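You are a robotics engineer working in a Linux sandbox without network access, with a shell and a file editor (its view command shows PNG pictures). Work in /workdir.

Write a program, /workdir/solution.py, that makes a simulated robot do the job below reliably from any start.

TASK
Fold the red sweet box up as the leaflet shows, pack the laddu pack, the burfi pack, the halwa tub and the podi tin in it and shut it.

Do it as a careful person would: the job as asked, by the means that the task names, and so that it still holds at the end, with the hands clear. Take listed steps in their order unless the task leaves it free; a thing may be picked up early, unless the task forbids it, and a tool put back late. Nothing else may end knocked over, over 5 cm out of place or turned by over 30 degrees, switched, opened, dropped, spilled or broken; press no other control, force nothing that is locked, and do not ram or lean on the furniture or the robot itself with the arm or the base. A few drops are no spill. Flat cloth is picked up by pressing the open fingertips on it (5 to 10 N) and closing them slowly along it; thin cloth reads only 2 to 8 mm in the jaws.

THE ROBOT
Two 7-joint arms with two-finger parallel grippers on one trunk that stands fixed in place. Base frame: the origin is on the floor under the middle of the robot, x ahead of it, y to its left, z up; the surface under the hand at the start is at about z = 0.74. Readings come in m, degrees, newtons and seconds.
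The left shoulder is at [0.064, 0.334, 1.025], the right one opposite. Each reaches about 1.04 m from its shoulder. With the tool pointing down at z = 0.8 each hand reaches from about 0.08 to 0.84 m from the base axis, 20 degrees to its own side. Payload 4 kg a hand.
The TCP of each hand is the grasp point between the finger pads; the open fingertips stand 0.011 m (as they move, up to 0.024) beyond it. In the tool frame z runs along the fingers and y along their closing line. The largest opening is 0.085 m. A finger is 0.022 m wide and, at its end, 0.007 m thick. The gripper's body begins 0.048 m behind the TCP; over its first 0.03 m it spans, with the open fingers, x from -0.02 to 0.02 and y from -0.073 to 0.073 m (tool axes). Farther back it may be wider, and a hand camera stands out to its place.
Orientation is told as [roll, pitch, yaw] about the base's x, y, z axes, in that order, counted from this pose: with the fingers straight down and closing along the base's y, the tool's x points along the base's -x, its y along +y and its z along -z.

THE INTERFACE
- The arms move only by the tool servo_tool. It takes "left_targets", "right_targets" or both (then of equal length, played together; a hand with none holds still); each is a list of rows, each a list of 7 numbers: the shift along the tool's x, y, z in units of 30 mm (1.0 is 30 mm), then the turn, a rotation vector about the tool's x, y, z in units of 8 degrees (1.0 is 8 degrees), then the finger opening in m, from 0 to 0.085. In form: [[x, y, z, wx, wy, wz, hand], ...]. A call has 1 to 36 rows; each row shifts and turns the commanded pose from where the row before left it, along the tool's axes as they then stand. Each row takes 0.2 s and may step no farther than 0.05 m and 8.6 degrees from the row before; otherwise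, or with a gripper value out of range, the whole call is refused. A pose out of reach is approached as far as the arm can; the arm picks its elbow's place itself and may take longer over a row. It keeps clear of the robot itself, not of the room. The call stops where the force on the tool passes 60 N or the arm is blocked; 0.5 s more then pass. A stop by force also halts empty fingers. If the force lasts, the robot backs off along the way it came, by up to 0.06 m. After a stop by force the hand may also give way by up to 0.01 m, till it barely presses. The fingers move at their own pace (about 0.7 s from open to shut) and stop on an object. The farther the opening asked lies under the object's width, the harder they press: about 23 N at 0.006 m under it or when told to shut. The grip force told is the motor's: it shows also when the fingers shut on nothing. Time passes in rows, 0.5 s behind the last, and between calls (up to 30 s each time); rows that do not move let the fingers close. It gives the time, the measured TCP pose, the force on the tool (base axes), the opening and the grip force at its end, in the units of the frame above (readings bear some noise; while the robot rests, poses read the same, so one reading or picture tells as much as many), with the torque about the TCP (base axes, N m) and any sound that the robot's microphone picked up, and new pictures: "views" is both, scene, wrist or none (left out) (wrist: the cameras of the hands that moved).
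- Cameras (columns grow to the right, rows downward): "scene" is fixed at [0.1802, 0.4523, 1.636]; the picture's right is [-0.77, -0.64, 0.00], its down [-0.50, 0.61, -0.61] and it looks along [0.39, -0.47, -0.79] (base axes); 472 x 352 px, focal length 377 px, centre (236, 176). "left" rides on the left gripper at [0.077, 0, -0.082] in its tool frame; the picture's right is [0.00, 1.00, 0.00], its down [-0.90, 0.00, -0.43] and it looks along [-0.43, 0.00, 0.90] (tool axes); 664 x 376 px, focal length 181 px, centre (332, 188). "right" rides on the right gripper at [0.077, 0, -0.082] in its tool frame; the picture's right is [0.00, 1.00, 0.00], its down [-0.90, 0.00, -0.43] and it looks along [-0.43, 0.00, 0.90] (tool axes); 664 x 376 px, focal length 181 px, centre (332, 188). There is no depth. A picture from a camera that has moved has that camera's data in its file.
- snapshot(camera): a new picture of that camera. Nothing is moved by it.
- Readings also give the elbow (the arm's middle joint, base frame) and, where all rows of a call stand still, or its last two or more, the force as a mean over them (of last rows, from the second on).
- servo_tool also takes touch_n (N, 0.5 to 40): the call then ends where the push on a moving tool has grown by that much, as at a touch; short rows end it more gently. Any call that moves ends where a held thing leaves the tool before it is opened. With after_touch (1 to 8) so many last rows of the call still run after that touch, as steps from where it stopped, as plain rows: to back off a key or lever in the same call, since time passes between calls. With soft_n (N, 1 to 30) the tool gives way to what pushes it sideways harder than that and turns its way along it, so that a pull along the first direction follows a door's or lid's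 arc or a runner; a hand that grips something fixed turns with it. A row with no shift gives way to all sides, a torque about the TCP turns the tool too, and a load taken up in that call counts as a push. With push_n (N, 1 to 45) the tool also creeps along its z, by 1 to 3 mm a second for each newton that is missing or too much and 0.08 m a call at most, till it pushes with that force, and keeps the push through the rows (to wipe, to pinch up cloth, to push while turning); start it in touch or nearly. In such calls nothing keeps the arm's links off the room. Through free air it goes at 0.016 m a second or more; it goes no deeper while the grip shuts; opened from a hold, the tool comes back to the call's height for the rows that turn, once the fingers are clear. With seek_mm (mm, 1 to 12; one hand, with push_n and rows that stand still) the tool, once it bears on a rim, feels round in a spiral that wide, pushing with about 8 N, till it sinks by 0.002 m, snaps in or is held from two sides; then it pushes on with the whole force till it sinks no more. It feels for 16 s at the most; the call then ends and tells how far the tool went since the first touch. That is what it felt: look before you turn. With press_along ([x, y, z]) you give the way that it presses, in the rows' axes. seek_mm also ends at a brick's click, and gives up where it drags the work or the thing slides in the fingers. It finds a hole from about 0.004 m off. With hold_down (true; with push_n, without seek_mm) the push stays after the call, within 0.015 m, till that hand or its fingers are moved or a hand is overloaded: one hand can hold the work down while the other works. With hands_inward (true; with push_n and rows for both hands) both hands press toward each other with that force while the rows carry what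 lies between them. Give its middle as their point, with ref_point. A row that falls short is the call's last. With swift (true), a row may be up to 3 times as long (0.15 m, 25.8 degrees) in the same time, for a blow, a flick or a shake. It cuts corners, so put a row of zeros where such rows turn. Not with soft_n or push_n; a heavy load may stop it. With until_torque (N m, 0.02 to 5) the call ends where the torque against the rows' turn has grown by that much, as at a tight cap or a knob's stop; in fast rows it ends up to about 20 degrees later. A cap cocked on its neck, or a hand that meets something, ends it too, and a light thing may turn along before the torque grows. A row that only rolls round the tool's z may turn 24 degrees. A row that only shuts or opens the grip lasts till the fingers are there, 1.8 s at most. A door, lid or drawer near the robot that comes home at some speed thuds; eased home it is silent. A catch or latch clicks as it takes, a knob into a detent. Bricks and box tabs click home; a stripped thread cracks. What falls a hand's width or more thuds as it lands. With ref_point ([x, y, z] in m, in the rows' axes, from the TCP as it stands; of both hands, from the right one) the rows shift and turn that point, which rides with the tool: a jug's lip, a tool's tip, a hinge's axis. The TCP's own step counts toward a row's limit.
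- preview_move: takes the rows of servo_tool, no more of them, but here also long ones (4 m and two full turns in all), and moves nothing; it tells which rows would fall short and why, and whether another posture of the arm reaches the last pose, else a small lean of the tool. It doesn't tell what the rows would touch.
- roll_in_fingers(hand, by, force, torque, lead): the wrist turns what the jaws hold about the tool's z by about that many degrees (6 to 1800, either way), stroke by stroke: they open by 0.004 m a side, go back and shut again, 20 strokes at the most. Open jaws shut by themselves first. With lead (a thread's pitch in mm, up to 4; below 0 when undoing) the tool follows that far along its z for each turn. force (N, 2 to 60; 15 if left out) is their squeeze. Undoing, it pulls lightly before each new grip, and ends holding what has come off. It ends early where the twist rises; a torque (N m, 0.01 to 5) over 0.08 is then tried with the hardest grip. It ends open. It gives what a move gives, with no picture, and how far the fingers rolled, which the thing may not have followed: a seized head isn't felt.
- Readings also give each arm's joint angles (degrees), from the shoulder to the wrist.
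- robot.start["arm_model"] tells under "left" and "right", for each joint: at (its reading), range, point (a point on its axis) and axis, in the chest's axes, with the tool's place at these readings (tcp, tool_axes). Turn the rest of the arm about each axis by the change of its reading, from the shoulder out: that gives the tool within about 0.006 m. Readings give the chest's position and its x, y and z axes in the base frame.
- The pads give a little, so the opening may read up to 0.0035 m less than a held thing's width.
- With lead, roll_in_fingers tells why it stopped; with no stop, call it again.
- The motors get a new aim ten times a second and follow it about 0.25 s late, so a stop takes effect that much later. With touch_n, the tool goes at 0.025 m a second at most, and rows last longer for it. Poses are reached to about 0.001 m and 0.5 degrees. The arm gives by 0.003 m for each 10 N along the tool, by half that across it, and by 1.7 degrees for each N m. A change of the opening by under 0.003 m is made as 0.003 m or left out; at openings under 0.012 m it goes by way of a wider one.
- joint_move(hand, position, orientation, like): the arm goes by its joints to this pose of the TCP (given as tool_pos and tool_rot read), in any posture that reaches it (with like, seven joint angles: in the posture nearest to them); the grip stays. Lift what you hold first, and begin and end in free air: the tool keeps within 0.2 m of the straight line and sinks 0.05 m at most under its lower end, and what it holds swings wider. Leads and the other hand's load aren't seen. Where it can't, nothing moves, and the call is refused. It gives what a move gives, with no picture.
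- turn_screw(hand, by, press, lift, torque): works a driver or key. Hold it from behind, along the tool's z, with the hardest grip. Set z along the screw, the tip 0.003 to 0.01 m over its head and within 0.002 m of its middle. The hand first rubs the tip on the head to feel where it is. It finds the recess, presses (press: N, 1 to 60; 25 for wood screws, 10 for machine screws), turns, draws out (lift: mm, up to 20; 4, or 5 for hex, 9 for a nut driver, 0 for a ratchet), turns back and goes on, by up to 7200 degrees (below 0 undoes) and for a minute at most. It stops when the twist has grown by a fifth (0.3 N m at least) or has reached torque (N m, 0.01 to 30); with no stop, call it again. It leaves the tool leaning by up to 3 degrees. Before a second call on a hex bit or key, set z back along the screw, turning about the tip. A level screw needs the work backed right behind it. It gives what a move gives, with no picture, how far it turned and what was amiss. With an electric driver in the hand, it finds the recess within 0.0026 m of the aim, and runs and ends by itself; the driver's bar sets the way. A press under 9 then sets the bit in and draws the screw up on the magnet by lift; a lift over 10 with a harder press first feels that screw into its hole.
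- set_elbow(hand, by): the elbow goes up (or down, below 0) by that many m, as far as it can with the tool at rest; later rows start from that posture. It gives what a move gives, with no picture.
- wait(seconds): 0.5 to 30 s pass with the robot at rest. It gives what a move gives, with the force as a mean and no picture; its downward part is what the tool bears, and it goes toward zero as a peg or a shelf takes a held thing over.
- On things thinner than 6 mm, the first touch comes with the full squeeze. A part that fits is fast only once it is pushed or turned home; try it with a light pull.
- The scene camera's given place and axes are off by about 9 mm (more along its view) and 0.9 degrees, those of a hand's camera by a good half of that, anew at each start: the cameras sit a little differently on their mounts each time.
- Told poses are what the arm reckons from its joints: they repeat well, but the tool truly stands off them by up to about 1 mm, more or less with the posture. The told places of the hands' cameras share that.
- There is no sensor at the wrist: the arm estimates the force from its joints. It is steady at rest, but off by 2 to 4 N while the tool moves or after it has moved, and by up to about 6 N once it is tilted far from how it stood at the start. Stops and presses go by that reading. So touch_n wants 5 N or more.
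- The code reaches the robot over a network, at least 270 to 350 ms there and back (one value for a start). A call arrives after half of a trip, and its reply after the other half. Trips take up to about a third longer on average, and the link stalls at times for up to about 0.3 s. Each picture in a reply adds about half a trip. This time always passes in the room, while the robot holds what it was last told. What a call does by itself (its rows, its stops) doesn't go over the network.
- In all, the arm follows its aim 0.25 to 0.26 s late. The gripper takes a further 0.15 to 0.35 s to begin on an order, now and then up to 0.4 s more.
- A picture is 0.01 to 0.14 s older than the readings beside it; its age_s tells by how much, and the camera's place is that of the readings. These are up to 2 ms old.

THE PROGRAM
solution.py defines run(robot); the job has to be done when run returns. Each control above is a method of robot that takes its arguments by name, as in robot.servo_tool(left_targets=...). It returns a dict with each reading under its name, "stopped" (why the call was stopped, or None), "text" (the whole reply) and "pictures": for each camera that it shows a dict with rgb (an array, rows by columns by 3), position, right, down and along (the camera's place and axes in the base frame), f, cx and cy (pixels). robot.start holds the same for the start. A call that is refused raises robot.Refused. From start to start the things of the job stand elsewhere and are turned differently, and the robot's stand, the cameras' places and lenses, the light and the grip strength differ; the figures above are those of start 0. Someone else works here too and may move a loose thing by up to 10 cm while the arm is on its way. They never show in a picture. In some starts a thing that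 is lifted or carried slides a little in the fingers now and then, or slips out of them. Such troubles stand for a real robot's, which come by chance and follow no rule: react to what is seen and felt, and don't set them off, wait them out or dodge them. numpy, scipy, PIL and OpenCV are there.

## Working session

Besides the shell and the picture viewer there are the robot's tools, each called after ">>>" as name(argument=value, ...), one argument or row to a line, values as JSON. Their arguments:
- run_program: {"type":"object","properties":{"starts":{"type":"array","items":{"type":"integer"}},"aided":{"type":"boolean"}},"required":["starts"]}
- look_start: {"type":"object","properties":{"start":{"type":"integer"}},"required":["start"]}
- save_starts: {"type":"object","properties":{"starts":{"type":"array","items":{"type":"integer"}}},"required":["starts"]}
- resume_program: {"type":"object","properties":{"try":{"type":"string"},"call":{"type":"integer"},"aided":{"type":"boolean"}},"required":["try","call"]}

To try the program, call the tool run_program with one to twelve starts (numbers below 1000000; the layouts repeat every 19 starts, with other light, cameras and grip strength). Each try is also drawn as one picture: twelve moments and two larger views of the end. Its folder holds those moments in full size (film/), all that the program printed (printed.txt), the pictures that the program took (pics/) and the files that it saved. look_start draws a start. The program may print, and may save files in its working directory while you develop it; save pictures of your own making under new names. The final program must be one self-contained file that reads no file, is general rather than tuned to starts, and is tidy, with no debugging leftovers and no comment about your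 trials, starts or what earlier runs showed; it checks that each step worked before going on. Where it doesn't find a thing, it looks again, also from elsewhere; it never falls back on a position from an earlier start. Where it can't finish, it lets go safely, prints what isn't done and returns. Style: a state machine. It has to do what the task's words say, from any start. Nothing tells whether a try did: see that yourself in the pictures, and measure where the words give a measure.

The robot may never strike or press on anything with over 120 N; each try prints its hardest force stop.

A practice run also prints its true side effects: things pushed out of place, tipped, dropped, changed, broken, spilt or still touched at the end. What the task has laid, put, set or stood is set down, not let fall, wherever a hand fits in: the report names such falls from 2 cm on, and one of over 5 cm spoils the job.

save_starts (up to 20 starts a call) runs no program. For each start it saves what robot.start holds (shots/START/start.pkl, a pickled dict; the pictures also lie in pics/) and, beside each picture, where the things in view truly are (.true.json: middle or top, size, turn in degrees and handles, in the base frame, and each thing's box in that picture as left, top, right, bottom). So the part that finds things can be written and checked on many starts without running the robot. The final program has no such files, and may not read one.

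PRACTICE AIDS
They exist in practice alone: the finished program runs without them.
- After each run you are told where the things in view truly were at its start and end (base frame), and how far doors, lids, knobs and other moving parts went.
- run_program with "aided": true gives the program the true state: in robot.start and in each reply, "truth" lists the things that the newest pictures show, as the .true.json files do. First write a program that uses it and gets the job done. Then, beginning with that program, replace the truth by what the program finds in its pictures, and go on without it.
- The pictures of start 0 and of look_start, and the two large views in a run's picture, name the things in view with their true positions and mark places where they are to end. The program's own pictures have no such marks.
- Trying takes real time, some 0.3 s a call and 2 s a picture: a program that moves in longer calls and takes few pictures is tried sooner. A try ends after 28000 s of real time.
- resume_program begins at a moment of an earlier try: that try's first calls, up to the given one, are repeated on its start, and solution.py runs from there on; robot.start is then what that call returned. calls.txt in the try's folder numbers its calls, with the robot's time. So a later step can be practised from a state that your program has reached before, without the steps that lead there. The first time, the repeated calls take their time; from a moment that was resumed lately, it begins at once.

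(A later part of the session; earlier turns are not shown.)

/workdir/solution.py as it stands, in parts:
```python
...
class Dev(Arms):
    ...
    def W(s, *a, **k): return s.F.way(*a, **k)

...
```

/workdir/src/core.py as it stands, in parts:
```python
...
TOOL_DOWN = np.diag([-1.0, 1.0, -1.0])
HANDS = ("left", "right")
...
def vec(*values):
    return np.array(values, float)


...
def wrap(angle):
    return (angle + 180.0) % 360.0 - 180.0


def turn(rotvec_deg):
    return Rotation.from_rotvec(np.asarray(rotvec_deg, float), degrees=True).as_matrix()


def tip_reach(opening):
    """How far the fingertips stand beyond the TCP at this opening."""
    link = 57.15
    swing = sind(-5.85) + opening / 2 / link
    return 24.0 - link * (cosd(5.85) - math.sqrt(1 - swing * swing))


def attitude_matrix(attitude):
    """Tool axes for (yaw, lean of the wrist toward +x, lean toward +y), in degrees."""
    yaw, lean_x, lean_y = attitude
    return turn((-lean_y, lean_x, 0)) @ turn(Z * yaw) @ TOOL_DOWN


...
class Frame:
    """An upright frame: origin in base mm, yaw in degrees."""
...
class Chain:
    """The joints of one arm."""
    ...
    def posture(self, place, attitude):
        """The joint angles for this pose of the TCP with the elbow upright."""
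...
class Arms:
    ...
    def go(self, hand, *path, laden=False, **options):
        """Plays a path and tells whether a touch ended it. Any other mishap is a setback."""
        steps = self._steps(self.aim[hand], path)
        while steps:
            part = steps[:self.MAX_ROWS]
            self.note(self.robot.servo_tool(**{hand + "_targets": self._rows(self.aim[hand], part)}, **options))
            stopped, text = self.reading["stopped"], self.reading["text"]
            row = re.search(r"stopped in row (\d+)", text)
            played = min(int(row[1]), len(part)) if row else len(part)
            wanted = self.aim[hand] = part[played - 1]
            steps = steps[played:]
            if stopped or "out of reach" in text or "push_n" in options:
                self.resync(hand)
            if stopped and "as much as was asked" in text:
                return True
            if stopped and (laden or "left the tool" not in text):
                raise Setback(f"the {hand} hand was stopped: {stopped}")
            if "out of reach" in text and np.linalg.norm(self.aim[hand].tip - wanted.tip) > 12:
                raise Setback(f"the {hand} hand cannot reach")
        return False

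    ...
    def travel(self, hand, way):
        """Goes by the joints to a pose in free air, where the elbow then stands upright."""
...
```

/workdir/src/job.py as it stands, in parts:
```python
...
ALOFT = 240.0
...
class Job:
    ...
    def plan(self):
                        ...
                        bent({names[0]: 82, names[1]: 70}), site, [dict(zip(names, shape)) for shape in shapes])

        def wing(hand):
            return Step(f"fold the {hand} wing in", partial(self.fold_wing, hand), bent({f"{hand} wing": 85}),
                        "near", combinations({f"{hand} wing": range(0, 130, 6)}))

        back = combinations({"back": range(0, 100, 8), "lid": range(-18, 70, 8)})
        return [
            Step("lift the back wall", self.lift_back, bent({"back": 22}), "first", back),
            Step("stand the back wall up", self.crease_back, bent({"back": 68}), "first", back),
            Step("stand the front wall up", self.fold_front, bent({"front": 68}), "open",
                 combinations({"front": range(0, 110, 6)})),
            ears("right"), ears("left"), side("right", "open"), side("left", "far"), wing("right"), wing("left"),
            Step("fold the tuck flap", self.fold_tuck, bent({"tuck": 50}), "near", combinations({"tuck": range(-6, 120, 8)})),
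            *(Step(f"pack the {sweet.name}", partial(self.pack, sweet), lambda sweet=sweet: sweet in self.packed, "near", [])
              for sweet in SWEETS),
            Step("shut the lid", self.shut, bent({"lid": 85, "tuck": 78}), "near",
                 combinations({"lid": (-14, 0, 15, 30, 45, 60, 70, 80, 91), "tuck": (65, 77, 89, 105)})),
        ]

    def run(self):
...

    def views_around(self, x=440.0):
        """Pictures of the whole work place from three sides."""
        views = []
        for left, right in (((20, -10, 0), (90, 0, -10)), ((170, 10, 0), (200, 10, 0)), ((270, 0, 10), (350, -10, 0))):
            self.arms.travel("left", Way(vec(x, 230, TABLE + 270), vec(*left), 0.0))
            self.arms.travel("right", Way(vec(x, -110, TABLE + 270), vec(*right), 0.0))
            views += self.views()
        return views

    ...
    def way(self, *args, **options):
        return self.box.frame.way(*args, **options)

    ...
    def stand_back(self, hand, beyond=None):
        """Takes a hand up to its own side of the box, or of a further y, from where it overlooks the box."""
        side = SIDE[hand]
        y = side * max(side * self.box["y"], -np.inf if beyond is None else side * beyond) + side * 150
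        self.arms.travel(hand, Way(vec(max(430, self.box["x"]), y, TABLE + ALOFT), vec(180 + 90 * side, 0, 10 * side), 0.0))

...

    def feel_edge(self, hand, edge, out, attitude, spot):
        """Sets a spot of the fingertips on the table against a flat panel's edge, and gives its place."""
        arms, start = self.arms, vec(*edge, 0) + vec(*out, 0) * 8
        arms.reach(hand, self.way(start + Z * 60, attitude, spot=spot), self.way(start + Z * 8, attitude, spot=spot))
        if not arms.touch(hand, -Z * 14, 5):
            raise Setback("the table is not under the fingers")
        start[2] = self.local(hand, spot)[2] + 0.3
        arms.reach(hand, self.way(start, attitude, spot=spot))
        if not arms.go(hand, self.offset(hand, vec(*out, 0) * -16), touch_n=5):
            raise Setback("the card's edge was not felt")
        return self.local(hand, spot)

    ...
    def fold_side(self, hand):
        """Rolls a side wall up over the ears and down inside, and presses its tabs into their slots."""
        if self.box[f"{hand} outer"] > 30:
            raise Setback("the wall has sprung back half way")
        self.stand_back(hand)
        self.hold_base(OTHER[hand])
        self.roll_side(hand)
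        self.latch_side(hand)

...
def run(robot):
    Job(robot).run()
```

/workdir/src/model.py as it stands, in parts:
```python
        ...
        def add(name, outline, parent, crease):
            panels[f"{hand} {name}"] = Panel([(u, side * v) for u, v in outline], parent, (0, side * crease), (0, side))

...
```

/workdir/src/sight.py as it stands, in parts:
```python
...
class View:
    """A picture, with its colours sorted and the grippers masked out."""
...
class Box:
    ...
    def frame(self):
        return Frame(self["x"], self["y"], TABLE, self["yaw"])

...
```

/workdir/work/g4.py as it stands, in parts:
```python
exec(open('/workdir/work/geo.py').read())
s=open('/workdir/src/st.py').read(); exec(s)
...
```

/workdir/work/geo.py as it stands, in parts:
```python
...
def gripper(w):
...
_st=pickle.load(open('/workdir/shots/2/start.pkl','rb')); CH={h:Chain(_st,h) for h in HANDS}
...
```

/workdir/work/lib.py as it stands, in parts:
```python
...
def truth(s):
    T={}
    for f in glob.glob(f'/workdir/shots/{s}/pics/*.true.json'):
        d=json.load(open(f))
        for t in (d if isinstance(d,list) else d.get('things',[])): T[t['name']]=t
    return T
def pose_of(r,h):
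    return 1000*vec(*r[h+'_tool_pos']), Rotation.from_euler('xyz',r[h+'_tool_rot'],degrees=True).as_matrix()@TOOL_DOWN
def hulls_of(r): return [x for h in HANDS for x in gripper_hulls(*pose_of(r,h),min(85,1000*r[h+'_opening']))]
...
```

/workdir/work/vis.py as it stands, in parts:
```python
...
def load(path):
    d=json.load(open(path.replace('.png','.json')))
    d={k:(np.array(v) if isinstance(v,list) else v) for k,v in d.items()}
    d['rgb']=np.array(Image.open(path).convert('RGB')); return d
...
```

```bash
cd /workdir && cat src/old5/dbg.py work/lib.py work/sheet.py && sed -n 1,80p work/geo.py && ls runs | tail -5 && ls shots | head -30 | tr '\n' ' '
```

```text
# ---------------------------------------------------------------- development aids
np.set_printoptions(precision=1, suppress=True, linewidth=200)


class Dev(Arms):
    only = None
    def __init__(s, robot):
        s.ang = {}; s.known = {}; s.things = {}; s.n = 0
        super().__init__(robot)
        s.note(robot.start); s.n = 0
        if 'red sweet box' not in s.things: s.snap('scene', 'left', 'right')
        s.F = s.true_frame()

    def note(s, r):
        super().note(r); s.n += 1
        for t in r.get('truth') or []:
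            s.things[t['name']] = t
            if 'now' in t: s.ang[t['name'][14:]] = s.known[t['name'][14:]] = t['now']
        extra = [l for l in r['text'].split('\n') if not l.startswith(('clock', 'left_', 'right_', 'chest', 'left joints', 'right joints', 'stops so far', 'taken', 'hardest press')) and 'as much as was asked' not in l and 'touch' not in l[:60] and 'left the tool' not in l]
        extra = [l for l in extra if not l.startswith('hardest')]
        if extra: print(f'   !{s.n}', ' | '.join(extra)[:220])

    def true_frame(s):
        b = s.things['red sweet box']
        return Frame(b['centre'][0] * 1000, b['centre'][1] * 1000, 740, wrap(b['yaw'] + 90))

    def show(s, tag, h):
        F = s.F
        print(f"#{s.n} {tag} {h[0]} tip", F.to_local(s.tip(h)), 'aim', F.to_local(s.aim[h].tip), 'F', s.force(h) @ F.axes, 'g %.1f' % s.gap(h)); s.kin(h)

    def joints(s, tag):
        print(tag, [s.reading[h + '_joint angles'] for h in HANDS])

    def snap(s, *cams):
        for c in cams: s.note(s.robot.snapshot(camera=c))

    def look(s, tag, *cams, reframe=False):
        s.ang = {}
        s.snap(*cams)
        short = lambda n: ''.join(w[0] for w in n.split()).upper() if n != 'lid' else 'lid'
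        b = s.things['red sweet box']
        print(f'#{s.n}', tag, 'box', s.F.to_local(np.array(b['centre']) * 1000), 'yaw %.0f' % wrap(b['yaw'] + 90 - s.F.yaw), 'tilt', b['tilt'], ' '.join(f'{short(k)}={v:.0f}' for k, v in sorted(s.ang.items()) if abs(v) > 0.5 and (s.only is None or any(w in k for w in s.only))))
        if reframe: s.F = s.true_frame()

    def tab(s, h):
        o, t, i = (s.ang.get(f'{h} {n}', np.nan) for n in ('outer wall', 'wall top', 'inner wall'))
        print(f'      tab v {98.5 + 55 * cosd(o) + 6.5 * cosd(o + t) + 54 * cosd(o + t + i):.1f}', o, t, i)

    def W(s, *a, **k): return s.F.way(*a, **k)

    def hold(s, h, at, att, n=40, above=90, ease=0.0):
        s.reach(h, s.W((*at, above), att, 0), s.W((*at, 14))); s.kin(h)
        s.touch(h, -Z * 16)
        side = s.F.axes @ vec(*att[1:], 0) * ease * n / 1000
        s.press(h, n, STILL, STILL, STILL, Way(s.aim[h].tip + side, speed=2), STILL, STILL, keep=True)
        s.show('hold', h)

    def release(s, h, up=100):
        s.reach(h, Way(s.aim[h].tip + Z * 25, speed=12), Way(s.aim[h].tip + Z * up))

    def drag(s, h, target, at=(10, 0), att=(180, 0, 0), n=12, speed=15):
        s.reach(h, s.W((*at, 90), att, OPEN), s.W((*at, 12)))
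        s.touch(h, -Z * 20)
        s.press(h, n)
        for i in range(4):
            z = s.aim[h].tip[2] - 740
            if not s.press(h, n, target.way((*at, z), att, speed=speed), STILL): break
        s.release(h)
        s.F = target; s.look(f'dragged {n} {speed}', h, reframe=True)

    def swivel(s, h):
        place, axes = s.pose(h)
        S = vec(SHOULDER_X, SIDE[h] * SHOULDER_Y, 1025); W = place - axes[:, 2] * 309; E = 1000 * vec(*s.reading[h + '_elbow'])
        d = (W - S) / np.linalg.norm(W - S); side = np.cross(Z, d); side /= np.linalg.norm(side)
        return math.degrees(math.atan2((E - S) @ side, (E - S) @ np.cross(d, side))) * SIDE[h]

    def kin(s, h):
        j = s.reading[h + '_joint angles']; a = s.swivel(h); e = s.reading[h + '_elbow']
        if (abs(a) > 15 and h == 'left') or j[3] > 140 or abs(j[6]) > 165 or abs(j[4]) > 165 or abs(j[5]) > 110 or e[1] > 0.47: print(f'   KIN {h} swivel {a:.0f}', e, j)

    def elbow(s, h):
        a = s.swivel(h)
        if abs(a) > 8:
            s.note(s.robot.set_elbow(hand=h, by=0.25)); s.resync(h)
        print(f'   elbow {h} {a:.0f} -> {s.swivel(h):.0f}', s.reading[h + '_elbow'], s.reading[h + '_joint angles'])

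    def slide(s, goal, pts=((-15, 70), (-15, -70)), pre=3.0, speed=15, gain=1.25):
        F = s.F; atts = ((270, 0, 0), (90, 0, 0)); z = {}
        target = Frame(*(F.origin + (goal.origin - F.origin) * gain), F.yaw + (goal.yaw - F.yaw) * gain)
        s.move(*[[s.W((*p, 100), a, 0), s.W((*p, 10))] for p, a in zip(pts, atts)])
        for h in HANDS: z[h] = s.touch(h, -Z * 16)[2] - 740
        s.move(*[[s.W((*p, z[h] - pre), a), STILL] for h, p, a in zip(HANDS, pts, atts)])
        for h in HANDS: s.show('pressed', h)
        s.move(*[[target.way((*p, z[h] - pre), a, speed=speed), STILL] for h, p, a in zip(HANDS, pts, atts)])
        for _ in range(2):
            if not s.move(*[[target.way((*p, 100), a), STILL] for p, a in zip(pts, atts)]): break
        s.F = goal
        s.look(f'slid {pre} {speed}', 'left', reframe=True)

    def park(s, h, att, opening=0, u=-40, v=200, z=180):
        if s.F.to_local(s.aim[h].tip)[2] < 100: s.release(h)
        s.travel(h, s.W((u, SIDE[h] * v, z), att, opening))
import sys, json, glob, pickle, time
exec(''.join(open(f'/workdir/src/{n}.py').read() for n in ('core','model','sight')))
np.set_printoptions(precision=1, suppress=True, linewidth=200)
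from PIL import Image
def truth(s):
    T={}
    for f in glob.glob(f'/workdir/shots/{s}/pics/*.true.json'):
        d=json.load(open(f))
        for t in (d if isinstance(d,list) else d.get('things',[])): T[t['name']]=t
    return T
def pose_of(r,h):
    return 1000*vec(*r[h+'_tool_pos']), Rotation.from_euler('xyz',r[h+'_tool_rot'],degrees=True).as_matrix()@TOOL_DOWN
def hulls_of(r): return [x for h in HANDS for x in gripper_hulls(*pose_of(r,h),min(85,1000*r[h+'_opening']))]
def overlay(box,v,scale=1):
    im=v.rgb.copy(); im[~v.clear]=im[~v.clear]*0.5+(0,0,90); im=cv2.resize(im.astype(np.uint8),None,fx=scale,fy=scale,interpolation=cv2.INTER_CUBIC)
    if box is not None:
        e=box.edges(v,3); m=box.misses([v],[e]); ax,sh=map(np.array,zip(*box.placed().values()))
        P=v.project(np.einsum('nij,nj->ni',ax[e[0]],e[1])+sh[e[0]])
        for p,d in zip(P,m): cv2.circle(im,tuple(int(round((c+.5)*scale-.5)) for c in p),1,(0,255,0) if abs(d)<1.2 else (255,255,0),-1)
    return im
def grid(ims,cols,path='/workdir/work/s.png'):
    while len(ims)%cols: ims.append(ims[0]*0)
    Image.fromarray(np.vstack([np.hstack(ims[i:i+cols]) for i in range(0,len(ims),cols)])).save(path)
import sys
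from PIL import Image
def sheet(paths,out,cols=2,scale=1.0,crop=None):
    ims=[Image.open(p).convert('RGB') for p in paths]
    if crop: ims=[i.crop(crop) for i in ims]
    ims=[i.resize((int(i.width*scale),int(i.height*scale)),Image.LANCZOS) for i in ims]
    w=max(i.width for i in ims);h=max(i.height for i in ims)
    S=Image.new('RGB',(w*cols,h*((len(ims)+cols-1)//cols)))
    for k,i in enumerate(ims): S.paste(i,(k%cols*w,k//cols*h))
    S.save(out)
if __name__=='__main__':
    sheet(sys.argv[3:],'/workdir/work/s.png',int(sys.argv[1]),float(sys.argv[2]))
import sys, json; sys.path.insert(0,'/workdir/work')
exec(open('/workdir/src/core.py').read()+open('/workdir/src/model.py').read())
np.set_printoptions(precision=1, suppress=True, linewidth=200)
def boxpts(x,y,h,step=3):
    g=[np.linspace(a,b,max(2,int(abs(b-a)/step)+1)) for a,b in (x,y,h)]
    P=np.stack(np.meshgrid(*g,indexing='ij'),-1); m=np.ones(P.shape[:3],bool); m[1:-1,1:-1,1:-1]=False
    return P[m]
def rod(a,b,r,xh):
    return np.vstack([boxpts((-xh,xh),(p[0]-r,p[0]+r),(p[1]-r,p[1]+r),5) for p in np.linspace(a,b,9)])
def gripper(w):
    d=24-tip_reach(w); parts={}
    for s,n in ((1,'+'),(-1,'-')):
        m=np.array([1,s,1])
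        parts['pad'+n]=boxpts((-11,11),(w/2,w/2+8),(0,36),2)*m
        parts['knuckle'+n]=np.vstack([boxpts((-14,14),(w/2+1,w/2+33),(38,52)),rod((w/2+26,45),(56+w/9,85+w/9),5,14),rod((w/2+8,46),(13,102-d),4,20)])*m
    parts['palm']=boxpts((-15,15),(-30,30),(71-d,95-d),4)
    a=np.linspace(0,6.28,40)
    parts['body']=np.array([(r*np.cos(t),r*np.sin(t),h) for h,r in [(h,min(40,20+(h-78+d))) for h in np.arange(80-d,330,6)] for t in a])
    parts['cam']=np.vstack([boxpts((62,107),(-21,21),(103-d,137-d),4),boxpts((40,62),(-15,15),(125-d,148-d),4)])
    parts['sbox']=boxpts((-56,-35),(-20,20),(100-d,142-d),4)
    parts['vision']=boxpts((30,88),(-46,46),(170-d,205-d),5)
    return {k:v*[1,1,-1] for k,v in parts.items()}
def posed(tip,att,w):
    R=attitude_matrix(att); return {k:v@R.T+tip for k,v in gripper(w).items()}
def dist(P,name,pl):
    R,t=pl[name]; q=(P-t)@R; o=np.array(PANELS[name].outline,float)
    a,b=o,np.roll(o,-1,0); e=b-a
    s=np.clip(((q[:,None,:2]-a)*e).sum(-1)/np.maximum((e*e).sum(-1),1e-9),0,1)
    de=np.linalg.norm(q[:,None,:2]-a-s[...,None]*e,axis=-1).min(1)
    c=((a[:,1]>q[:,None,1])!=(b[:,1]>q[:,None,1]))&(q[:,None,0]<a[:,0]+(q[:,None,1]-a[:,1])*e[:,0]/np.where(e[:,1]==0,1e-9,e[:,1]))
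    de[c.sum(1)%2==1]=0
    return np.hypot(de,np.maximum(abs(q[:,2]-1.4)-1.4,0)).min()
def short(n): return ''.join(w[0] for w in n.split()).upper() if ' ' in n else n
def check(tag,way,angles,w=0,lim=10,other=None):
    w=w if way.opening is None else way.opening
    G=posed(np.array(way.tip,float),way.attitude,w); pl=placements(angles); out=[]
    for k,P in G.items():
        for n in PANELS:
            d=dist(P,n,pl)
            if d<lim: out.append(f'{k}/{short(n)} {d:.0f}')
        if P[:,2].min()<3: out.append(f'{k}/table {P[:,2].min():.0f}')
    if other is not None:
        from scipy.spatial import cKDTree
        O=posed(np.array(other.tip,float),other.attitude,other.opening or 0)
        T=cKDTree(np.vstack(list(O.values()))); out.append('| hands %.0f'%T.query(np.vstack(list(G.values())))[0].min())
    print(tag,np.array(way.tip,float),tuple(way.attitude),' '.join(out))
def draw(items,path='/workdir/work/s.png',S=1.3):
    rows=[]
    for ways,angles in items:
        pl=placements(angles); row=[]
        for i,j,sx,o in ((0,2,1,(200,280)),(1,2,-1,(220,280)),(1,0,-1,(220,180))):
            im=np.full((int(300*S),int(440*S),3),255,np.uint8)
            px=lambda P:np.int32(np.stack([(o[0]+sx*P[:,i])*S,(o[1]-P[:,j])*S],-1))
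            for way,col in zip(ways,((0,0,200),(0,140,0))):
                for P in posed(np.array(way.tip,float),way.attitude,way.opening or 0).values():
                    for p in px(P): cv2.circle(im,tuple(map(int,p)),0,col)
            for n,p in PANELS.items():
                R,t=pl[n]; cv2.polylines(im,[px(np.array([(*q,1.4) for q in p.outline])@R.T+t)],True,(220,0,0),1)
            row.append(im)
        rows.append(np.hstack(row))
    from PIL import Image; Image.fromarray(np.vstack(rows)).save(path)
def at(point, att, x=0.0, y=0.0, opening=0): return Way(vec(*point)-attitude_matrix(att)@vec(x,y,0),att,opening)
def arc(centre,out,r,a): return vec(*centre)+vec(*out,0)*r*cosd(a)+Z*r*sind(a)
import pickle
_st=pickle.load(open('/workdir/shots/2/start.pkl','rb')); CH={h:Chain(_st,h) for h in HANDS}
def kin(tag,h,way,boxes=((460,150,0),(490,260,0))):
    out=[]
    for x,y,yaw in boxes:
        F=Frame(x,y,740,yaw); w=F.way(way.tip,way.attitude,way.opening or 0)
        R=attitude_matrix(w.attitude); p=w.tip-R[:,2]*tip_reach(w.opening); q=CH[h].posture(p,w.attitude)
        err=np.linalg.norm(CH[h].forward(q)[0]-p)
        ey=SIDE[h]*332+421*sind(q[1])*sind(-SIDE[h]*q[0])
        bad=err>1 or q[3]>140 or q[3]<12 or not 12<q[5]<112 or abs(q[6])>168
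        out.append(f"j4 {q[3]:.0f} j5 {q[4]:.0f} j6 {q[5]:.0f} j7 {q[6]:.0f} ey {ey:.0f}"+(' BAD' if bad else ''))
    print('   kin',tag,h,' | '.join(out))
044_start2
045_start2
046_start2
047_start2
048_start2
0 1 10 11 12 13 14 15 16 17 18 2 3 4 5 6 7 8 9 
```

```bash
cd /workdir && cat work/v3.py && ls -la runs/048_start2 | head -20 && tail -5 runs/048_start2/calls.txt && python3 -c "
import json;d=json.load(open([__import__('glob').glob('shots/2/pics/*scene*.true.json')][0][0]));print(json.dumps(d)[:2500])"
```

```text
exec(open('/workdir/work/lib.py').read())
for s in range(19):
    st=pickle.load(open(f'/workdir/shots/{s}/start.pkl','rb')); T=truth(s); b=T['red sweet box']
    cams={h:Camera() for h in HANDS}; views=[View(st['pictures'][h],cams[h],hulls_of(st)) for h in HANDS]
    box=Box(x=b['centre'][0]*1000,y=b['centre'][1]*1000,yaw=b['yaw']+90); box,q=box.fit(views,cameras=list(cams.values()))
    e=vec(box['x'],box['y'])-vec(*b['centre'][:2])*1000; out=[]; fs=[]; t=time.time()
    for sw in SWEETS:
        f=find_sweet(views,sw,vec(460,-220,748),260); tt=T.get(sw.name)
        if f: fs.append(f)
        out.append('none' if f is None else '?' if not tt else '%4.0f %3.0f z%.0f %3.0f'%(*(f.origin[:2]-vec(*tt['centre'][:2])*1000-e),f.origin[2]-748,(f.yaw-tt['yaw']+90)%180-90 if 'pack' in sw.name else 0))
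    L=Layout(views,box,fs); tr=T.get('draining board')
    print(s,'%.2f'%q,' | '.join(out),'edge',L.edge,'tray',L.tray,tr and round(tr['centre'][1]*1000+85*(abs(cosd(tr['yaw']))+abs(sind(tr['yaw'])))),'leaf',L.limit(0,130),L.limit(130,350),'%.1f'%(time.time()-t))
total 1568
drwxr-xr-x  4 agent agent    4096 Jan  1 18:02 .
drwxr-xr-x 49 agent agent    4096 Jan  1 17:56 ..
-rw-r--r--  1 agent agent    9560 Jan  1  1970 calls.txt
drwxr-xr-x  2 agent agent    4096 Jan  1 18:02 film
-rw-r--r--  1 agent agent 1534971 Jan  1  1970 film.png
drwxr-xr-x  2 agent agent    4096 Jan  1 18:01 pics
-rw-r--r--  1 agent agent    3943 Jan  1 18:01 printed.txt
-rw-r--r--  1 agent agent   33504 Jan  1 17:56 solution.py
435 819.8 s snapshot
436 820.2 s snapshot
437 820.7 s snapshot
438 822.7 s servo_tool
439 824.0 s servo_tool
{"time_s": 0.0, "things": [{"name": "red sweet box", "centre": [0.377, 0.075, 0.741], "size": [0.196, 0.118, 0.003], "yaw": -94.0, "tilt": 0, "foot_top_z": [0.74, 0.743], "box": [202, 180, 284, 263]}, {"name": "laddu pack", "centre": [0.416, -0.222, 0.758], "size": [0.064, 0.04, 0.02], "yaw": -52.0, "tilt": 0, "foot_top_z": [0.748, 0.768], "box": [249, 116, 273, 138]}, {"name": "red sweet box inside", "top": [0.381, 0.075, 0.743], "size": [0.152, 0.091], "yaw": -94.0}, {"name": "burfi pack", "centre": [0.397, -0.344, 0.758], "size": [0.064, 0.04, 0.02], "yaw": -52.0, "tilt": 0, "foot_top_z": [0.748, 0.768], "box": [266, 93, 289, 113]}, {"name": "halwa tub", "centre": [0.47, -0.29, 0.758], "size": [0.048, 0.048, 0.021], "yaw": -52.0, "tilt": 0, "foot_top_z": [0.748, 0.769], "box": [239, 101, 256, 117]}, {"name": "podi tin", "centre": [0.343, -0.275, 0.758], "size": [0.048, 0.048, 0.021], "yaw": -52.0, "tilt": 0, "foot_top_z": [0.748, 0.769], "box": [283, 112, 301, 128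]}, {"name": "red sweet box right outer wall", "centre": [0.369, -0.051, 0.741], "moves": "turns", "axis": [-1.0, 0.06, 0.0], "pivot": [0.371, -0.023, 0.741], "now": -0.0, "shut_open": [90.0, 0.0], "box": [235, 165, 291, 193]}, {"name": "red sweet box right wall top", "centre": [0.367, -0.081, 0.741], "moves": "turns", "axis": [-1.0, 0.06, 0.0], "pivot": [0.367, -0.078, 0.741], "now": 0.0, "shut_open": [90.0, 0.0], "box": [244, 164, 290, 176]}, {"name": "red sweet box right back ear", "centre": [0.454, -0.051, 0.741], "handles": [[0.449, -0.072, 0.741]], "moves": "turns", "axis": [-1.0, 0.06, 0.0], "pivot": [0.458, -0.025, 0.741], "now": 0.0, "shut_open": [90.0, 0.0], "box": [214, 162, 241, 180]}, {"name": "red sweet box right front ear", "centre": [0.284, -0.04, 0.741], "handles": [[0.287, -0.061, 0.741]], "moves": "turns", "axis": [-1.0, 0.06, 0.0], "pivot": [0.284, -0.014, 0.741], "now": -0.0, "shut_open": [90.0, 0.0], "box": [285, 178, 309, 199]}, {"name": "red sweet box back wall", "centre": [0.463, 0.07, 0.741], "moves": "turns", "axis": [-0.06, -1.0, 0.0], "pivot": [0.436, 0.071, 0.741], "now": -0.0, "shut_open": [90.0, 0.0], "box": [178, 175, 234, 244]}, {"name": "red sweet box right inner wall", "centre": [0.365, -0.112, 0.741], "handles": [[0.364, -0.131, 0.741]], "moves": "turns", "axis": [-1.0, 0.06, 0.0], "pivot": [0.367, -0.085, 0.741], "now": 0.0, "shut_open": [90.0, 0.0], "box": [245, 151, 294, 175]}, {"name": "red sweet box front wall", "centre": [0.291, 0.081, 0.741], "moves":
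```

```bash
mkdir -p /workdir/work && cd /workdir/work && cat > dry.py <<'EOF'
"""Dry run: kinematic mock of the robot, scripted box state. usage: dry.py starts..."""
import sys, inspect as insp
exec(open('/workdir/work/lib.py').read())
exec(open('/workdir/src/job.py').read())
from scipy.spatial import cKDTree
src=open('/workdir/work/geo.py').read(); exec(src[src.index('def boxpts'):src.index('def short')])
def rod3(ax,a):
    K=np.array([[0,-ax[2],ax[1]],[ax[2],0,-ax[0]],[-ax[1],ax[0],0]]); a=math.radians(a)
    return np.eye(3)+math.sin(a)*K+(1-math.cos(a))*K@K
def fk(c,q):
    R=np.eye(3); t=np.zeros(3); P=[];A=[]
    for p,ax,a in zip(c.points,c.axes,q-c.rest):
        P.append(R@p+t); A.append(R@ax); S=rod3(ax/np.linalg.norm(ax),a); t=R@(p-S@p)+t; R=R@S
    return R@c.place+t,R@c.tool,np.array(P),np.array(A)
def ik(c,q,p,R):
    q=q.copy()
    for i in range(30):
        a,T,P,A=fk(c,q); e=np.append(p-a,200*Rotation.from_matrix(R@T.T).as_rotvec())
        if np.abs(e).max()<.3: break
        J=np.vstack([np.cross(A,a-P).T,200*A.T]); J[:,2]=0
        d=np.degrees(np.linalg.solve(J.T@J+20*np.eye(7),J.T@e)); q+=d*min(1,15/max(1e-9,np.abs(d).max()))
    return q,np.abs(e).max()
GC={}
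def cloud(w):
    k=int(round(w/12))*12
    if k not in GC: G=gripper(min(85,k)); GC[k]=np.vstack([v[::5] for v in G.values()])
    return GC[k]
def seg(a,b,c,d):
    s=np.linspace(0,1,14)[:,None]; return np.linalg.norm((a+(b-a)*s)[:,None]-(c+(d-c)*s)[None],axis=-1).min()
class Fake:
    class Refused(Exception): pass
    def __init__(s,st):
        s.start=st; s.ch={h:Chain(st,h) for h in HANDS}; s.P={h:pose_of(st,h) for h in HANDS}; s.g={h:85. for h in HANDS}
        s.q={h:vec(*st[h+'_joint angles']) for h in HANDS}; s.calls=0; s.rows=0; s.snaps=0; s.worst={}; s.tag=''; s.gap={}
    def rep(s,text='',stopped=None):
        r={'text':text,'stopped':stopped}; s.calls+=1
        for h in HANDS:
            r[h+'_tool_pos']=list(s.P[h][0]/1000); r[h+'_tool_rot']=list(Rotation.from_matrix(s.P[h][1]@TOOL_DOWN).as_euler('xyz',degrees=True))
            r[h+'_opening']=s.g[h]/1000; r[h+'_joint angles']=list(s.q[h])
        return r
    def flag(s,key,val,bad):
        if bad>0:
            fn=next((f.function for f in insp.stack(0) if f.function in FN),'?')
            k=(s.tag,fn,key)
            if k not in s.worst or bad>s.worst[k][0]: s.worst[k]=(bad,val)
    def check(s,h,err):
        q=s.q[h]; E=fk(s.ch[h],q)[2]
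        s.flag(h[0]+'.err',err,err-2); s.flag(h[0]+'.j4',q[3],max(q[3]-141,10-q[3])); s.flag(h[0]+'.j6',q[5],max(q[5]-112,8-q[5]))
        s.flag(h[0]+'.j7',q[6],abs(q[6])-168); s.flag(h[0]+'.j5',q[4],abs(q[4])-160)
        if h=='left': s.flag('l.ey',E[3][1],E[3][1]-475)
        T={k:s.P[k][0]+s.P[k][1][:,2]*tip_reach(s.g[k]) for k in HANDS}; W={k:s.P[k][0]-s.P[k][1][:,2]*309 for k in HANDS}
        if seg(T['left'],W['left'],T['right'],W['right'])<220:
            C=[cloud(s.g[k])@s.P[k][1].T+T[k] for k in HANDS]; d=cKDTree(C[0]).query(C[1],distance_upper_bound=60)[0].min(); s.flag('hands',d,22-d)
        EL={k:fk(s.ch[k],s.q[k])[2][3] for k in HANDS}
        d=min(seg(W['left'],EL['left'],W['right'],EL['right']),seg(W['left'],EL['left'],W['right'],T['right']),seg(W['right'],EL['right'],W['left'],T['left'])); s.flag('arms',d,135-d)
    def servo_tool(s,**k):
        h='left' if 'left_targets' in k else 'right'; rows=k[h+'_targets']; json.dumps(k); assert 1<=len(rows)<=36
        fn=[f.function for f in insp.stack(0)]; p,R=s.P[h]; p0=p
        for i,r in enumerate(rows):
            assert np.linalg.norm(r[:3])*30<=50 and np.linalg.norm(r[3:6])*8<=8.6,r
            p=p+R@vec(*r[:3])*30; R=R@turn(vec(*r[3:6])*8); s.g[h]=r[6]*1000; s.P[h]=(p,R); s.rows+=1
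            if np.abs(r[:6]).max()>0: s.q[h],err=ik(s.ch[h],s.q[h],p,R); s.check(h,err)
        if 'grip' in fn and s.g[h]<1: s.g[h]=9.5 if 'carry' in fn else 3
        if 'latch_side' in fn and s.g[h]<1: s.g[h]=9.7
        if 'touch_n' in k:
            back=8 if 'alight' in fn else (6 if 'touch' in fn else 8) if 'feel_edge' in fn else 3 if fn[2]=='pack' else 0
            if back: s.P[h]=(p-(p-p0)/np.linalg.norm(p-p0)*back,R); return s.rep(f'stopped in row {len(rows)} as much as was asked','touch')
        return s.rep('click' if 'latch_side' in fn else '')
    def joint_move(s,hand,position,orientation,like):
        h=hand; q0=s.q[h]; R=Rotation.from_euler('xyz',orientation,degrees=True).as_matrix()@TOOL_DOWN; p=vec(*position)*1000
        q1,err=ik(s.ch[h],vec(*like),p,R); z=min(p[2],s.P[h][0][2])
        for t in np.linspace(0,1,9)[1:]:
            s.q[h]=q0+(q1-q0)*t; s.P[h]=fk(s.ch[h],s.q[h])[:2]; s.check(h,err); s.flag(h[0]+'.jmlow',s.P[h][0][2]-764,190-(s.P[h][0][2]-764))
        s.P[h]=(p,R); s.rows+=10; return s.rep()
    def wait(s,seconds): s.rows+=seconds*5; return s.rep()
FN={n for n in vars(Job) if n not in ('way','offset','hover','local','run','attempt')}
def site_truth(T):
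    return {sw:Frame(*(vec(*T[sw.name]['centre'][:2])*1000),748,T[sw.name]['yaw']) for sw in SWEETS if sw.name in T}
AFTER={'lift the back wall':dict(back=35,lid=25),'stand the back wall up':dict(back=78,lid=-12),'stand the front wall up':dict(front=79),'fold the tuck flap':dict(tuck=67),'shut the lid':dict(lid=91,tuck=89)}
for h in HANDS:
    AFTER[f'fold the {h} ears in']={f'{h} front ear':81,f'{h} back ear':81}; AFTER[f'fold the {h} wing in']={f'{h} wing':89}
    AFTER[f'roll the {h} wall over and latch it']={f'{h} outer':90,f'{h} top':93,f'{h} inner':87,'back':88,'front':88}
class Dry(Job):
    def views(s,hands=HANDS):
        s.robot.snaps+=len(hands); s.robot.calls+=len(hands)
        return V if insp.stack(0)[1].function=='views_around' else []
    def measure(s,*a,**k): return True
    def inspect(s,g):
        s.stand_back("left"); s.arms.travel("right", s.box.frame.way((20, -30, ALOFT), (360, -15, -15), 0.0)); s.views()
    def attempt(s,name,act,g):
        s.robot.tag=name[:22]; s.names.append(name); super().attempt(name,act,g); s.box=s.box.but(AFTER.get(name,{}))
        for sw in SWEETS:
            if name.endswith(sw.name): s.packed.add(sw)
    def slide(s,sh): s.mv.append('s%.0f'%np.linalg.norm(sh)); super().slide(sh)
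    def swivel(s,a): s.mv.append('r%.0f'%a); super().swivel(a)
tot={}
for n in map(int,sys.argv[1:]):
    st=pickle.load(open(f'/workdir/shots/{n}/start.pkl','rb')); T=truth(n); b=T['red sweet box']; S=site_truth(T)
    find_sweet=lambda v,sw,*a: S.get(sw)
    r=Fake(st); J=Dry(r); J.names=[]; J.mv=[]; r.tag='survey'
    V=[View(st['pictures'][h],J.cameras[h],hulls_of(st)) for h in HANDS]
    B=Box(x=b['centre'][0]*1000,y=b['centre'][1]*1000,yaw=wrap(b['yaw']+90)); Box.search=lambda *a:B; Box.fit=lambda *a,**k:(B,1)
    J.run()
    print(n,'box %.0f %.0f %.0f'%(B['x'],B['y'],B['yaw']),'edge',J.layout.edge,'tray',J.layout.tray,{k:tuple(int(x) for x in v) for k,v in J.sites.items()},' '.join(J.mv),'calls',r.calls,'t %.0f'%(r.rows*.2+r.calls),'snaps',r.snaps)
    for k,v in r.worst.items(): tot.setdefault(k,[]).append((n,round(float(v[1]))))
for k,v in tot.items(): print(k,' '.join(f'{a}:{b}' for a,b in v))
EOF
time python3 dry.py 2
```

```text
The box is folded, packed and shut.
2 box 377 75 -4 edge 190.0 tray -170.0 {'first': (250, 120), 'open': (460, 120), 'far': (480, 90), 'near': (440, 90)} s135 s210 calls 383 t 893 snaps 82
('lift the back wall', 'alight', 'r.j7') 2:252
('lift the back wall', 'hold', 'r.j7') 2:250
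('lift the back wall', 'withdraw', 'r.j7') 2:246
('stand the back wall up', 'alight', 'r.j7') 2:252
('stand the back wall up', 'hold', 'r.j7') 2:250
('stand the back wall up', 'withdraw', 'r.j7') 2:246
('fold the right ears in', 'fold_ear', 'r.j6') 2:-7
('roll the left wall ove', 'latch_side', 'l.j7') 2:-187
('roll the left wall ove', 'withdraw', 'l.j7') 2:-185
('fold the right wing in', 'alight', 'l.j7') 2:-175
('fold the right wing in', 'withdraw', 'l.j7') 2:-175
('fold the tuck flap', 'fold_tuck', 'hands') 2:8
('pack the laddu pack', 'withdraw', 'hands') 2:18
('pack the laddu pack', 'inspect', 'hands') 2:18
('shut the lid', 'shut', 'hands') 2:13
real	0m5.056s
user	0m4.916s
sys	0m0.140s
```

```bash
cd /workdir/work && cat > k1.py <<'EOF'
exec(open('/workdir/work/geo.py').read())
for x,y in ((250,120),(300,120),(330,120),(330,250),(400,250)):
  for z in (240,3):
    F=Frame(x,y,740,0); w=F.way((-42,0,z),(360,0,-25),0); R=attitude_matrix(w.attitude); p=w.tip-R[:,2]*24
    print(x,y,z,CH['right'].posture(p,w.attitude))
print(_st['arm_model']['right']['range'],_st['arm_model']['left']['range'])
EOF
python3 k1.py; grep -n "def \|hold(" ../src/old5/st.py | head -60
```

```text
250 120 240 [ 64.2   9.6   0.  110.4 -17.2  38.5 127.3]
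250 120 3 [  64.2   39.3    0.   126.7 -129.4   13.8 -116.2]
300 120 240 [ 57.1  12.7   0.  106.4 -20.3  41.3 135.9]
300 120 3 [  57.2   40.4    0.   122.2 -106.5   13.8 -132.7]
330 120 240 [ 53.4  14.8   0.  103.6 -21.6  43.2 140.1]
330 120 3 [  53.4   41.3    0.   119.   -92.9   14.6 -143. ]
330 250 240 [ 62.4  28.5   0.   82.4 -15.4  47.7 125.8]
330 250 3 [ 62.4  48.5   0.   96.7 -43.1  16.7 157.2]
400 250 240 [ 55.7  33.3   0.   74.2 -17.4  52.8 132.5]
400 250 3 [ 55.7  51.5   0.   88.7 -37.4  23.1 156.8]
[[-175.0, 175.0], [-126.0, 126.0], [-175.0, 175.0], [2.0, 145.0], [-175.0, 175.0], [-117.0, 117.0], [-175.0, 175.0]] [[-175.0, 175.0], [-126.0, 126.0], [-175.0, 175.0], [2.0, 145.0], [-175.0, 175.0], [-117.0, 117.0], [-175.0, 175.0]]
2:def at(F, point, att, x=0.0, y=0.0, opening=None, speed=None):
6:def spot(A, h, x=0.0, y=0.0):
9:def arc(centre, out, r, a):
12:def find_edge(A, h, edge, out, att, x, y, opening):
23:def back_wall(A):
25:    A.hold('right', (-42, 0), (360, 0, -25), 30)
35:    def pull(bw, lid): return A.W(arc(arc((59, 20, 1.4), U, 55, bw), U, 114, lid) + Z * 13, speed=10)
42:    def push(a, r=44): return at(F, arc((59, 25, 1.4), U, r, a) + vec(sind(a), 0, -cosd(a)) * 1.4, att, -11, speed=8)
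54:def front_wall(A, pre=8.0):
59:    A.hold('left', (15, -5), (360, 0, 30), 40, ease=6)
66:    def push(a, r=44): return at(F, arc(hinge, U, r, a) + vec(-sind(a), 0, -cosd(a)) * 1.4, att, 11, 8, speed=8)
73:def ear_way(F, side, end, wall, a, att, r=38, z=24):
80:def ear(A, h, end, top=140, wall=79):
82:    def att(a): return (yaw, 0, side * 15) if end < 0 else (yaw, np.interp(a, (0, 45, 90, 135), (0, -5, -15, -22)), side * np.interp(a, (0, 45, 90, 135), (40, 35, 25, 15)))
92:def side_roll(A, h, pre=6.0):
99:    def back(v, z, g=0, speed=8, lean=-12, u=0): return at(F, (u, s * (v + 8 + g / 2), z), (180, lean, 0), -11, 0, g, speed)
107:def pull_ears(A, h):
115:def side_pinch(A, h, first, lean=-46, u=34):
117:    def span(inner, z, g=None, speed=4): return at(F, (u, s * (inner + 100) / 2, z), (180, lean, 0), -11, 0, 100 - inner if g is None else g, speed)
132:def carry(A, h, goal):
141:def behind(F, angles, panel, point, att, speed=10, gap=0.0):
146:def wing_way(F, h, w, lid):
150:def wing(A, h, top=156):
156:    A.hold(other, (3, s * 5), hatt, 30, ease=6)
167:def tuck_grip(F, lid, a, v=-35, r=22, g=None, speed=10):
171:def tuck_push(F, lid, a, g, lean=5, v=-33, r=36, speed=8):
175:def tuck(A, pinch=True):
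189:def shove(A, h, goal):
195:def corner_way(F, lid, a, lean, g=36, v=-33, speed=8):
202:def shut(A):
224:def pack(A, name):
```

View /workdir/work/scenes.png

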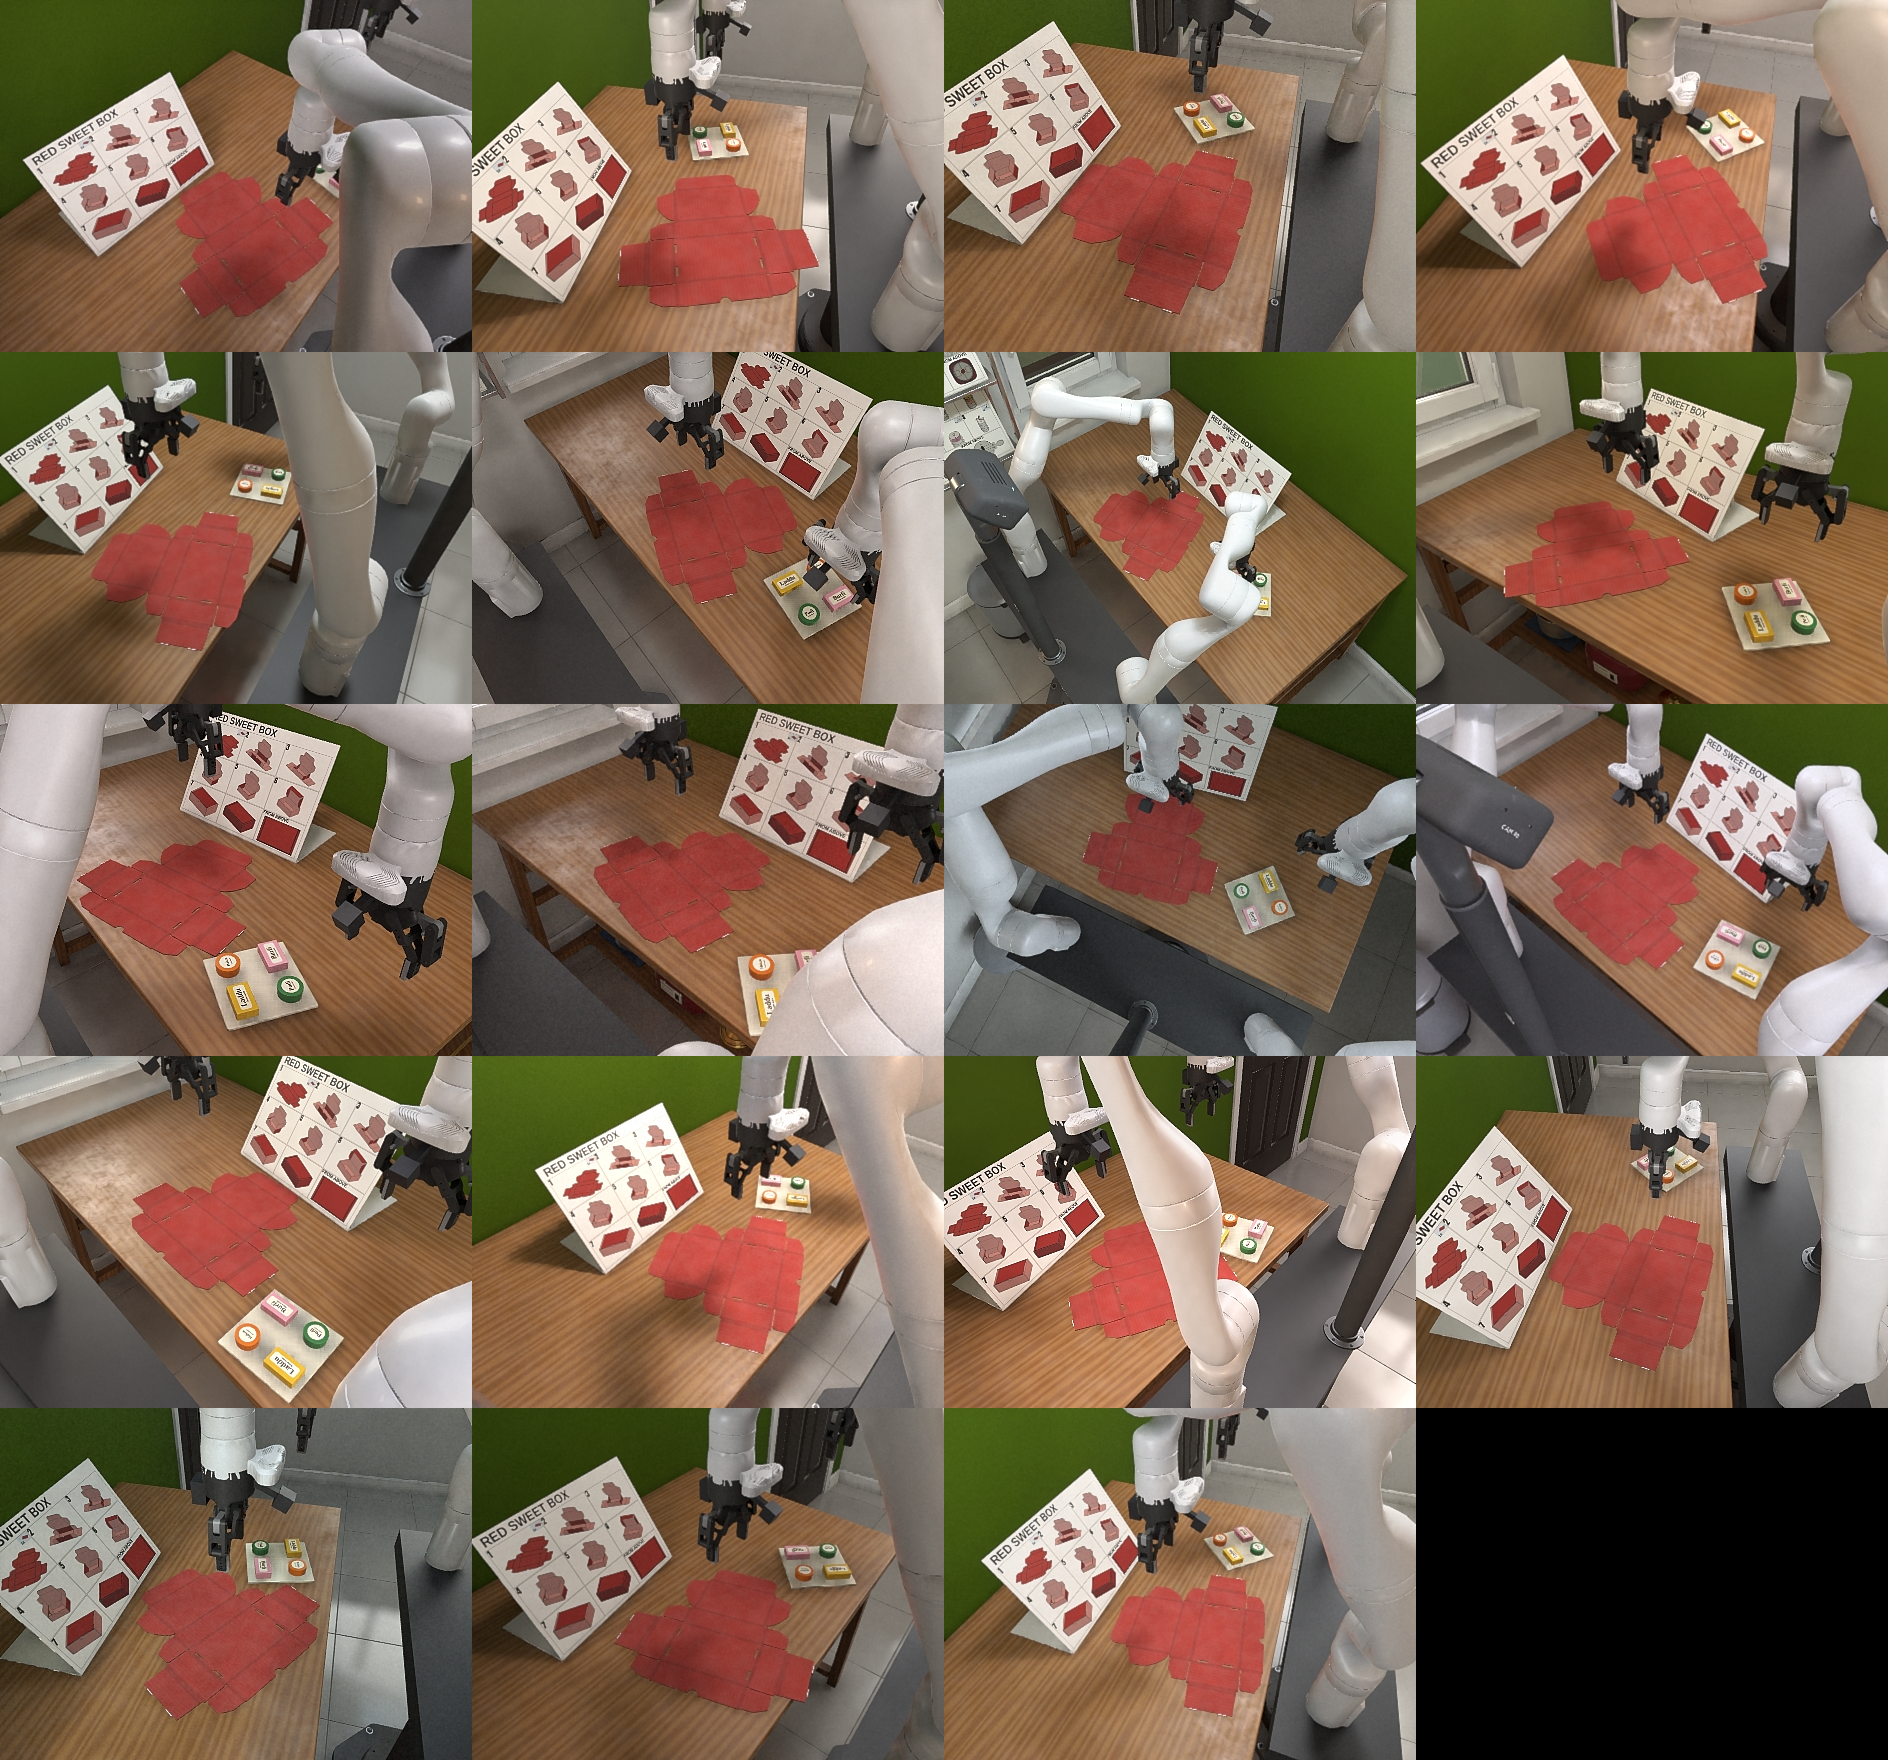

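```bash
cd /workdir/work && python3 v3.py | cut -c1-200; python3 - <<'EOF'
exec(open('/workdir/work/lib.py').read())
for s in (0,2,9): print(s,[ (k,t.get('centre'),t.get('size')) for k,t in truth(s).items() if 'red sweet' not in k and 'pack' not in k and 'tub' not in k and 'tin' not in k])
EOF
```

```text
0 1.00    1   1 z0   3 |   -0   2 z0   1 |    1   3 z0   0 |   -1   1 z0   0 edge 245.0 tray -210.0 None leaf 655.0 550.0 0.4
1 0.97   -1   1 z0  -0 |   -2   1 z0  -2 |   -1   3 z0   0 |   -1   3 z0   0 edge 320.0 tray -85.0 -80 leaf 710.0 660.0 0.3
2 1.00   -2   2 z0  -0 |   -1   1 z0   0 |   -1  -1 z0   0 |   -1   2 z0   0 edge 190.0 tray -170.0 -164 leaf 655.0 670.0 0.4
3 0.99    1  -2 z0  -2 |    1   1 z0  -1 |   -3   2 z0   0 |   -1   2 z0   0 edge 265.0 tray -80.0 None leaf 675.0 705.0 0.4
4 0.99   -2   1 z0  -1 |   -2  -2 z0  -2 |   -1  -1 z0   0 |   -2  -0 z0   0 edge 285.0 tray -65.0 -61 leaf 690.0 725.0 0.4
5 0.99    1  -0 z0  -0 |    3   1 z0  -2 |    4   0 z0   0 |    1   1 z0   0 edge 340.0 tray -5.0 -11 leaf 700.0 805.0 0.4
6 1.00    1   1 z0  -0 |   -0   1 z0   1 |    0   2 z0   0 |   -1   3 z0   0 edge 300.0 tray -120.0 -115 leaf 680.0 760.0 0.4
7 0.98   -0   2 z0  -2 |   -2   1 z0  -4 |   -1   3 z0   0 |   -0   0 z0   0 edge 325.0 tray -50.0 -44 leaf 660.0 720.0 0.4
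8 0.99   -1  -0 z0   2 |   -1   1 z0   0 |    1  -0 z0   0 |   -2  -0 z0   0 edge 310.0 tray -205.0 -205 leaf 760.0 720.0 0.4
9 0.99   -3   1 z0   1 |   -2   1 z0  -2 |    1   2 z0   0 |   -4  -1 z0   0 edge 295.0 tray -100.0 None leaf 675.0 760.0 0.4
10 1.00    0   2 z0  -1 |    0   3 z0  -3 |    2   1 z0   0 |    1   3 z0   0 edge 280.0 tray -55.0 None leaf 675.0 635.0 0.4
11 0.99    2   2 z0  -2 |   -0   2 z0   0 |   -0   3 z0   0 |    1   1 z0   0 edge 295.0 tray -30.0 -34 leaf 660.0 680.0 0.4
12 1.00   -1   1 z0  -2 |   -1   1 z0   0 |   -4   5 z0   0 |   -0   1 z0   0 edge 245.0 tray -14.75 None leaf 690.0 700.0 0.4
13 0.99   -3   1 z0   1 |   -4  -2 z0   3 |   -4   1 z0   0 |   -4   2 z0   0 edge 345.0 tray -90.0 None leaf 815.0 795.0 0.4
14 0.99    1   1 z0  -0 |   -1   2 z0   1 | none |   -1  -2 z0   0 edge 255.0 tray 10.0 None leaf 690.0 635.0 0.4
15 0.99   -0   0 z0   1 |   -2   3 z0   2 |   -2  -0 z0   0 |   -1   2 z0   0 edge 195.0 tray -220.0 None leaf 645.0 530.0 0.3
16 0.99    2   1 z0   0 |    2   2 z0   1 |    3   3 z0   0 |    3   2 z0   0 edge 335.0 tray -105.0 -108 leaf 815.0 795.0 0.3
17 0.98    6   6 z0   0 |    1   1 z0  -2 |    2   3 z0   0 |    3   1 z0   0 edge 295.0 tray -5.0 None leaf 650.0 750.0 0.4
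18 1.00   -1   1 z0   0 |   -2  -0 z0   0 |    1   1 z0   0 |   -1   1 z0   0 edge 210.0 tray -25.0 -17 leaf 655.0 665.0 0.4
0 []
2 [('draining board', [0.406, -0.283, 0.744], [0.17, 0.17, 0.008])]
9 []
```

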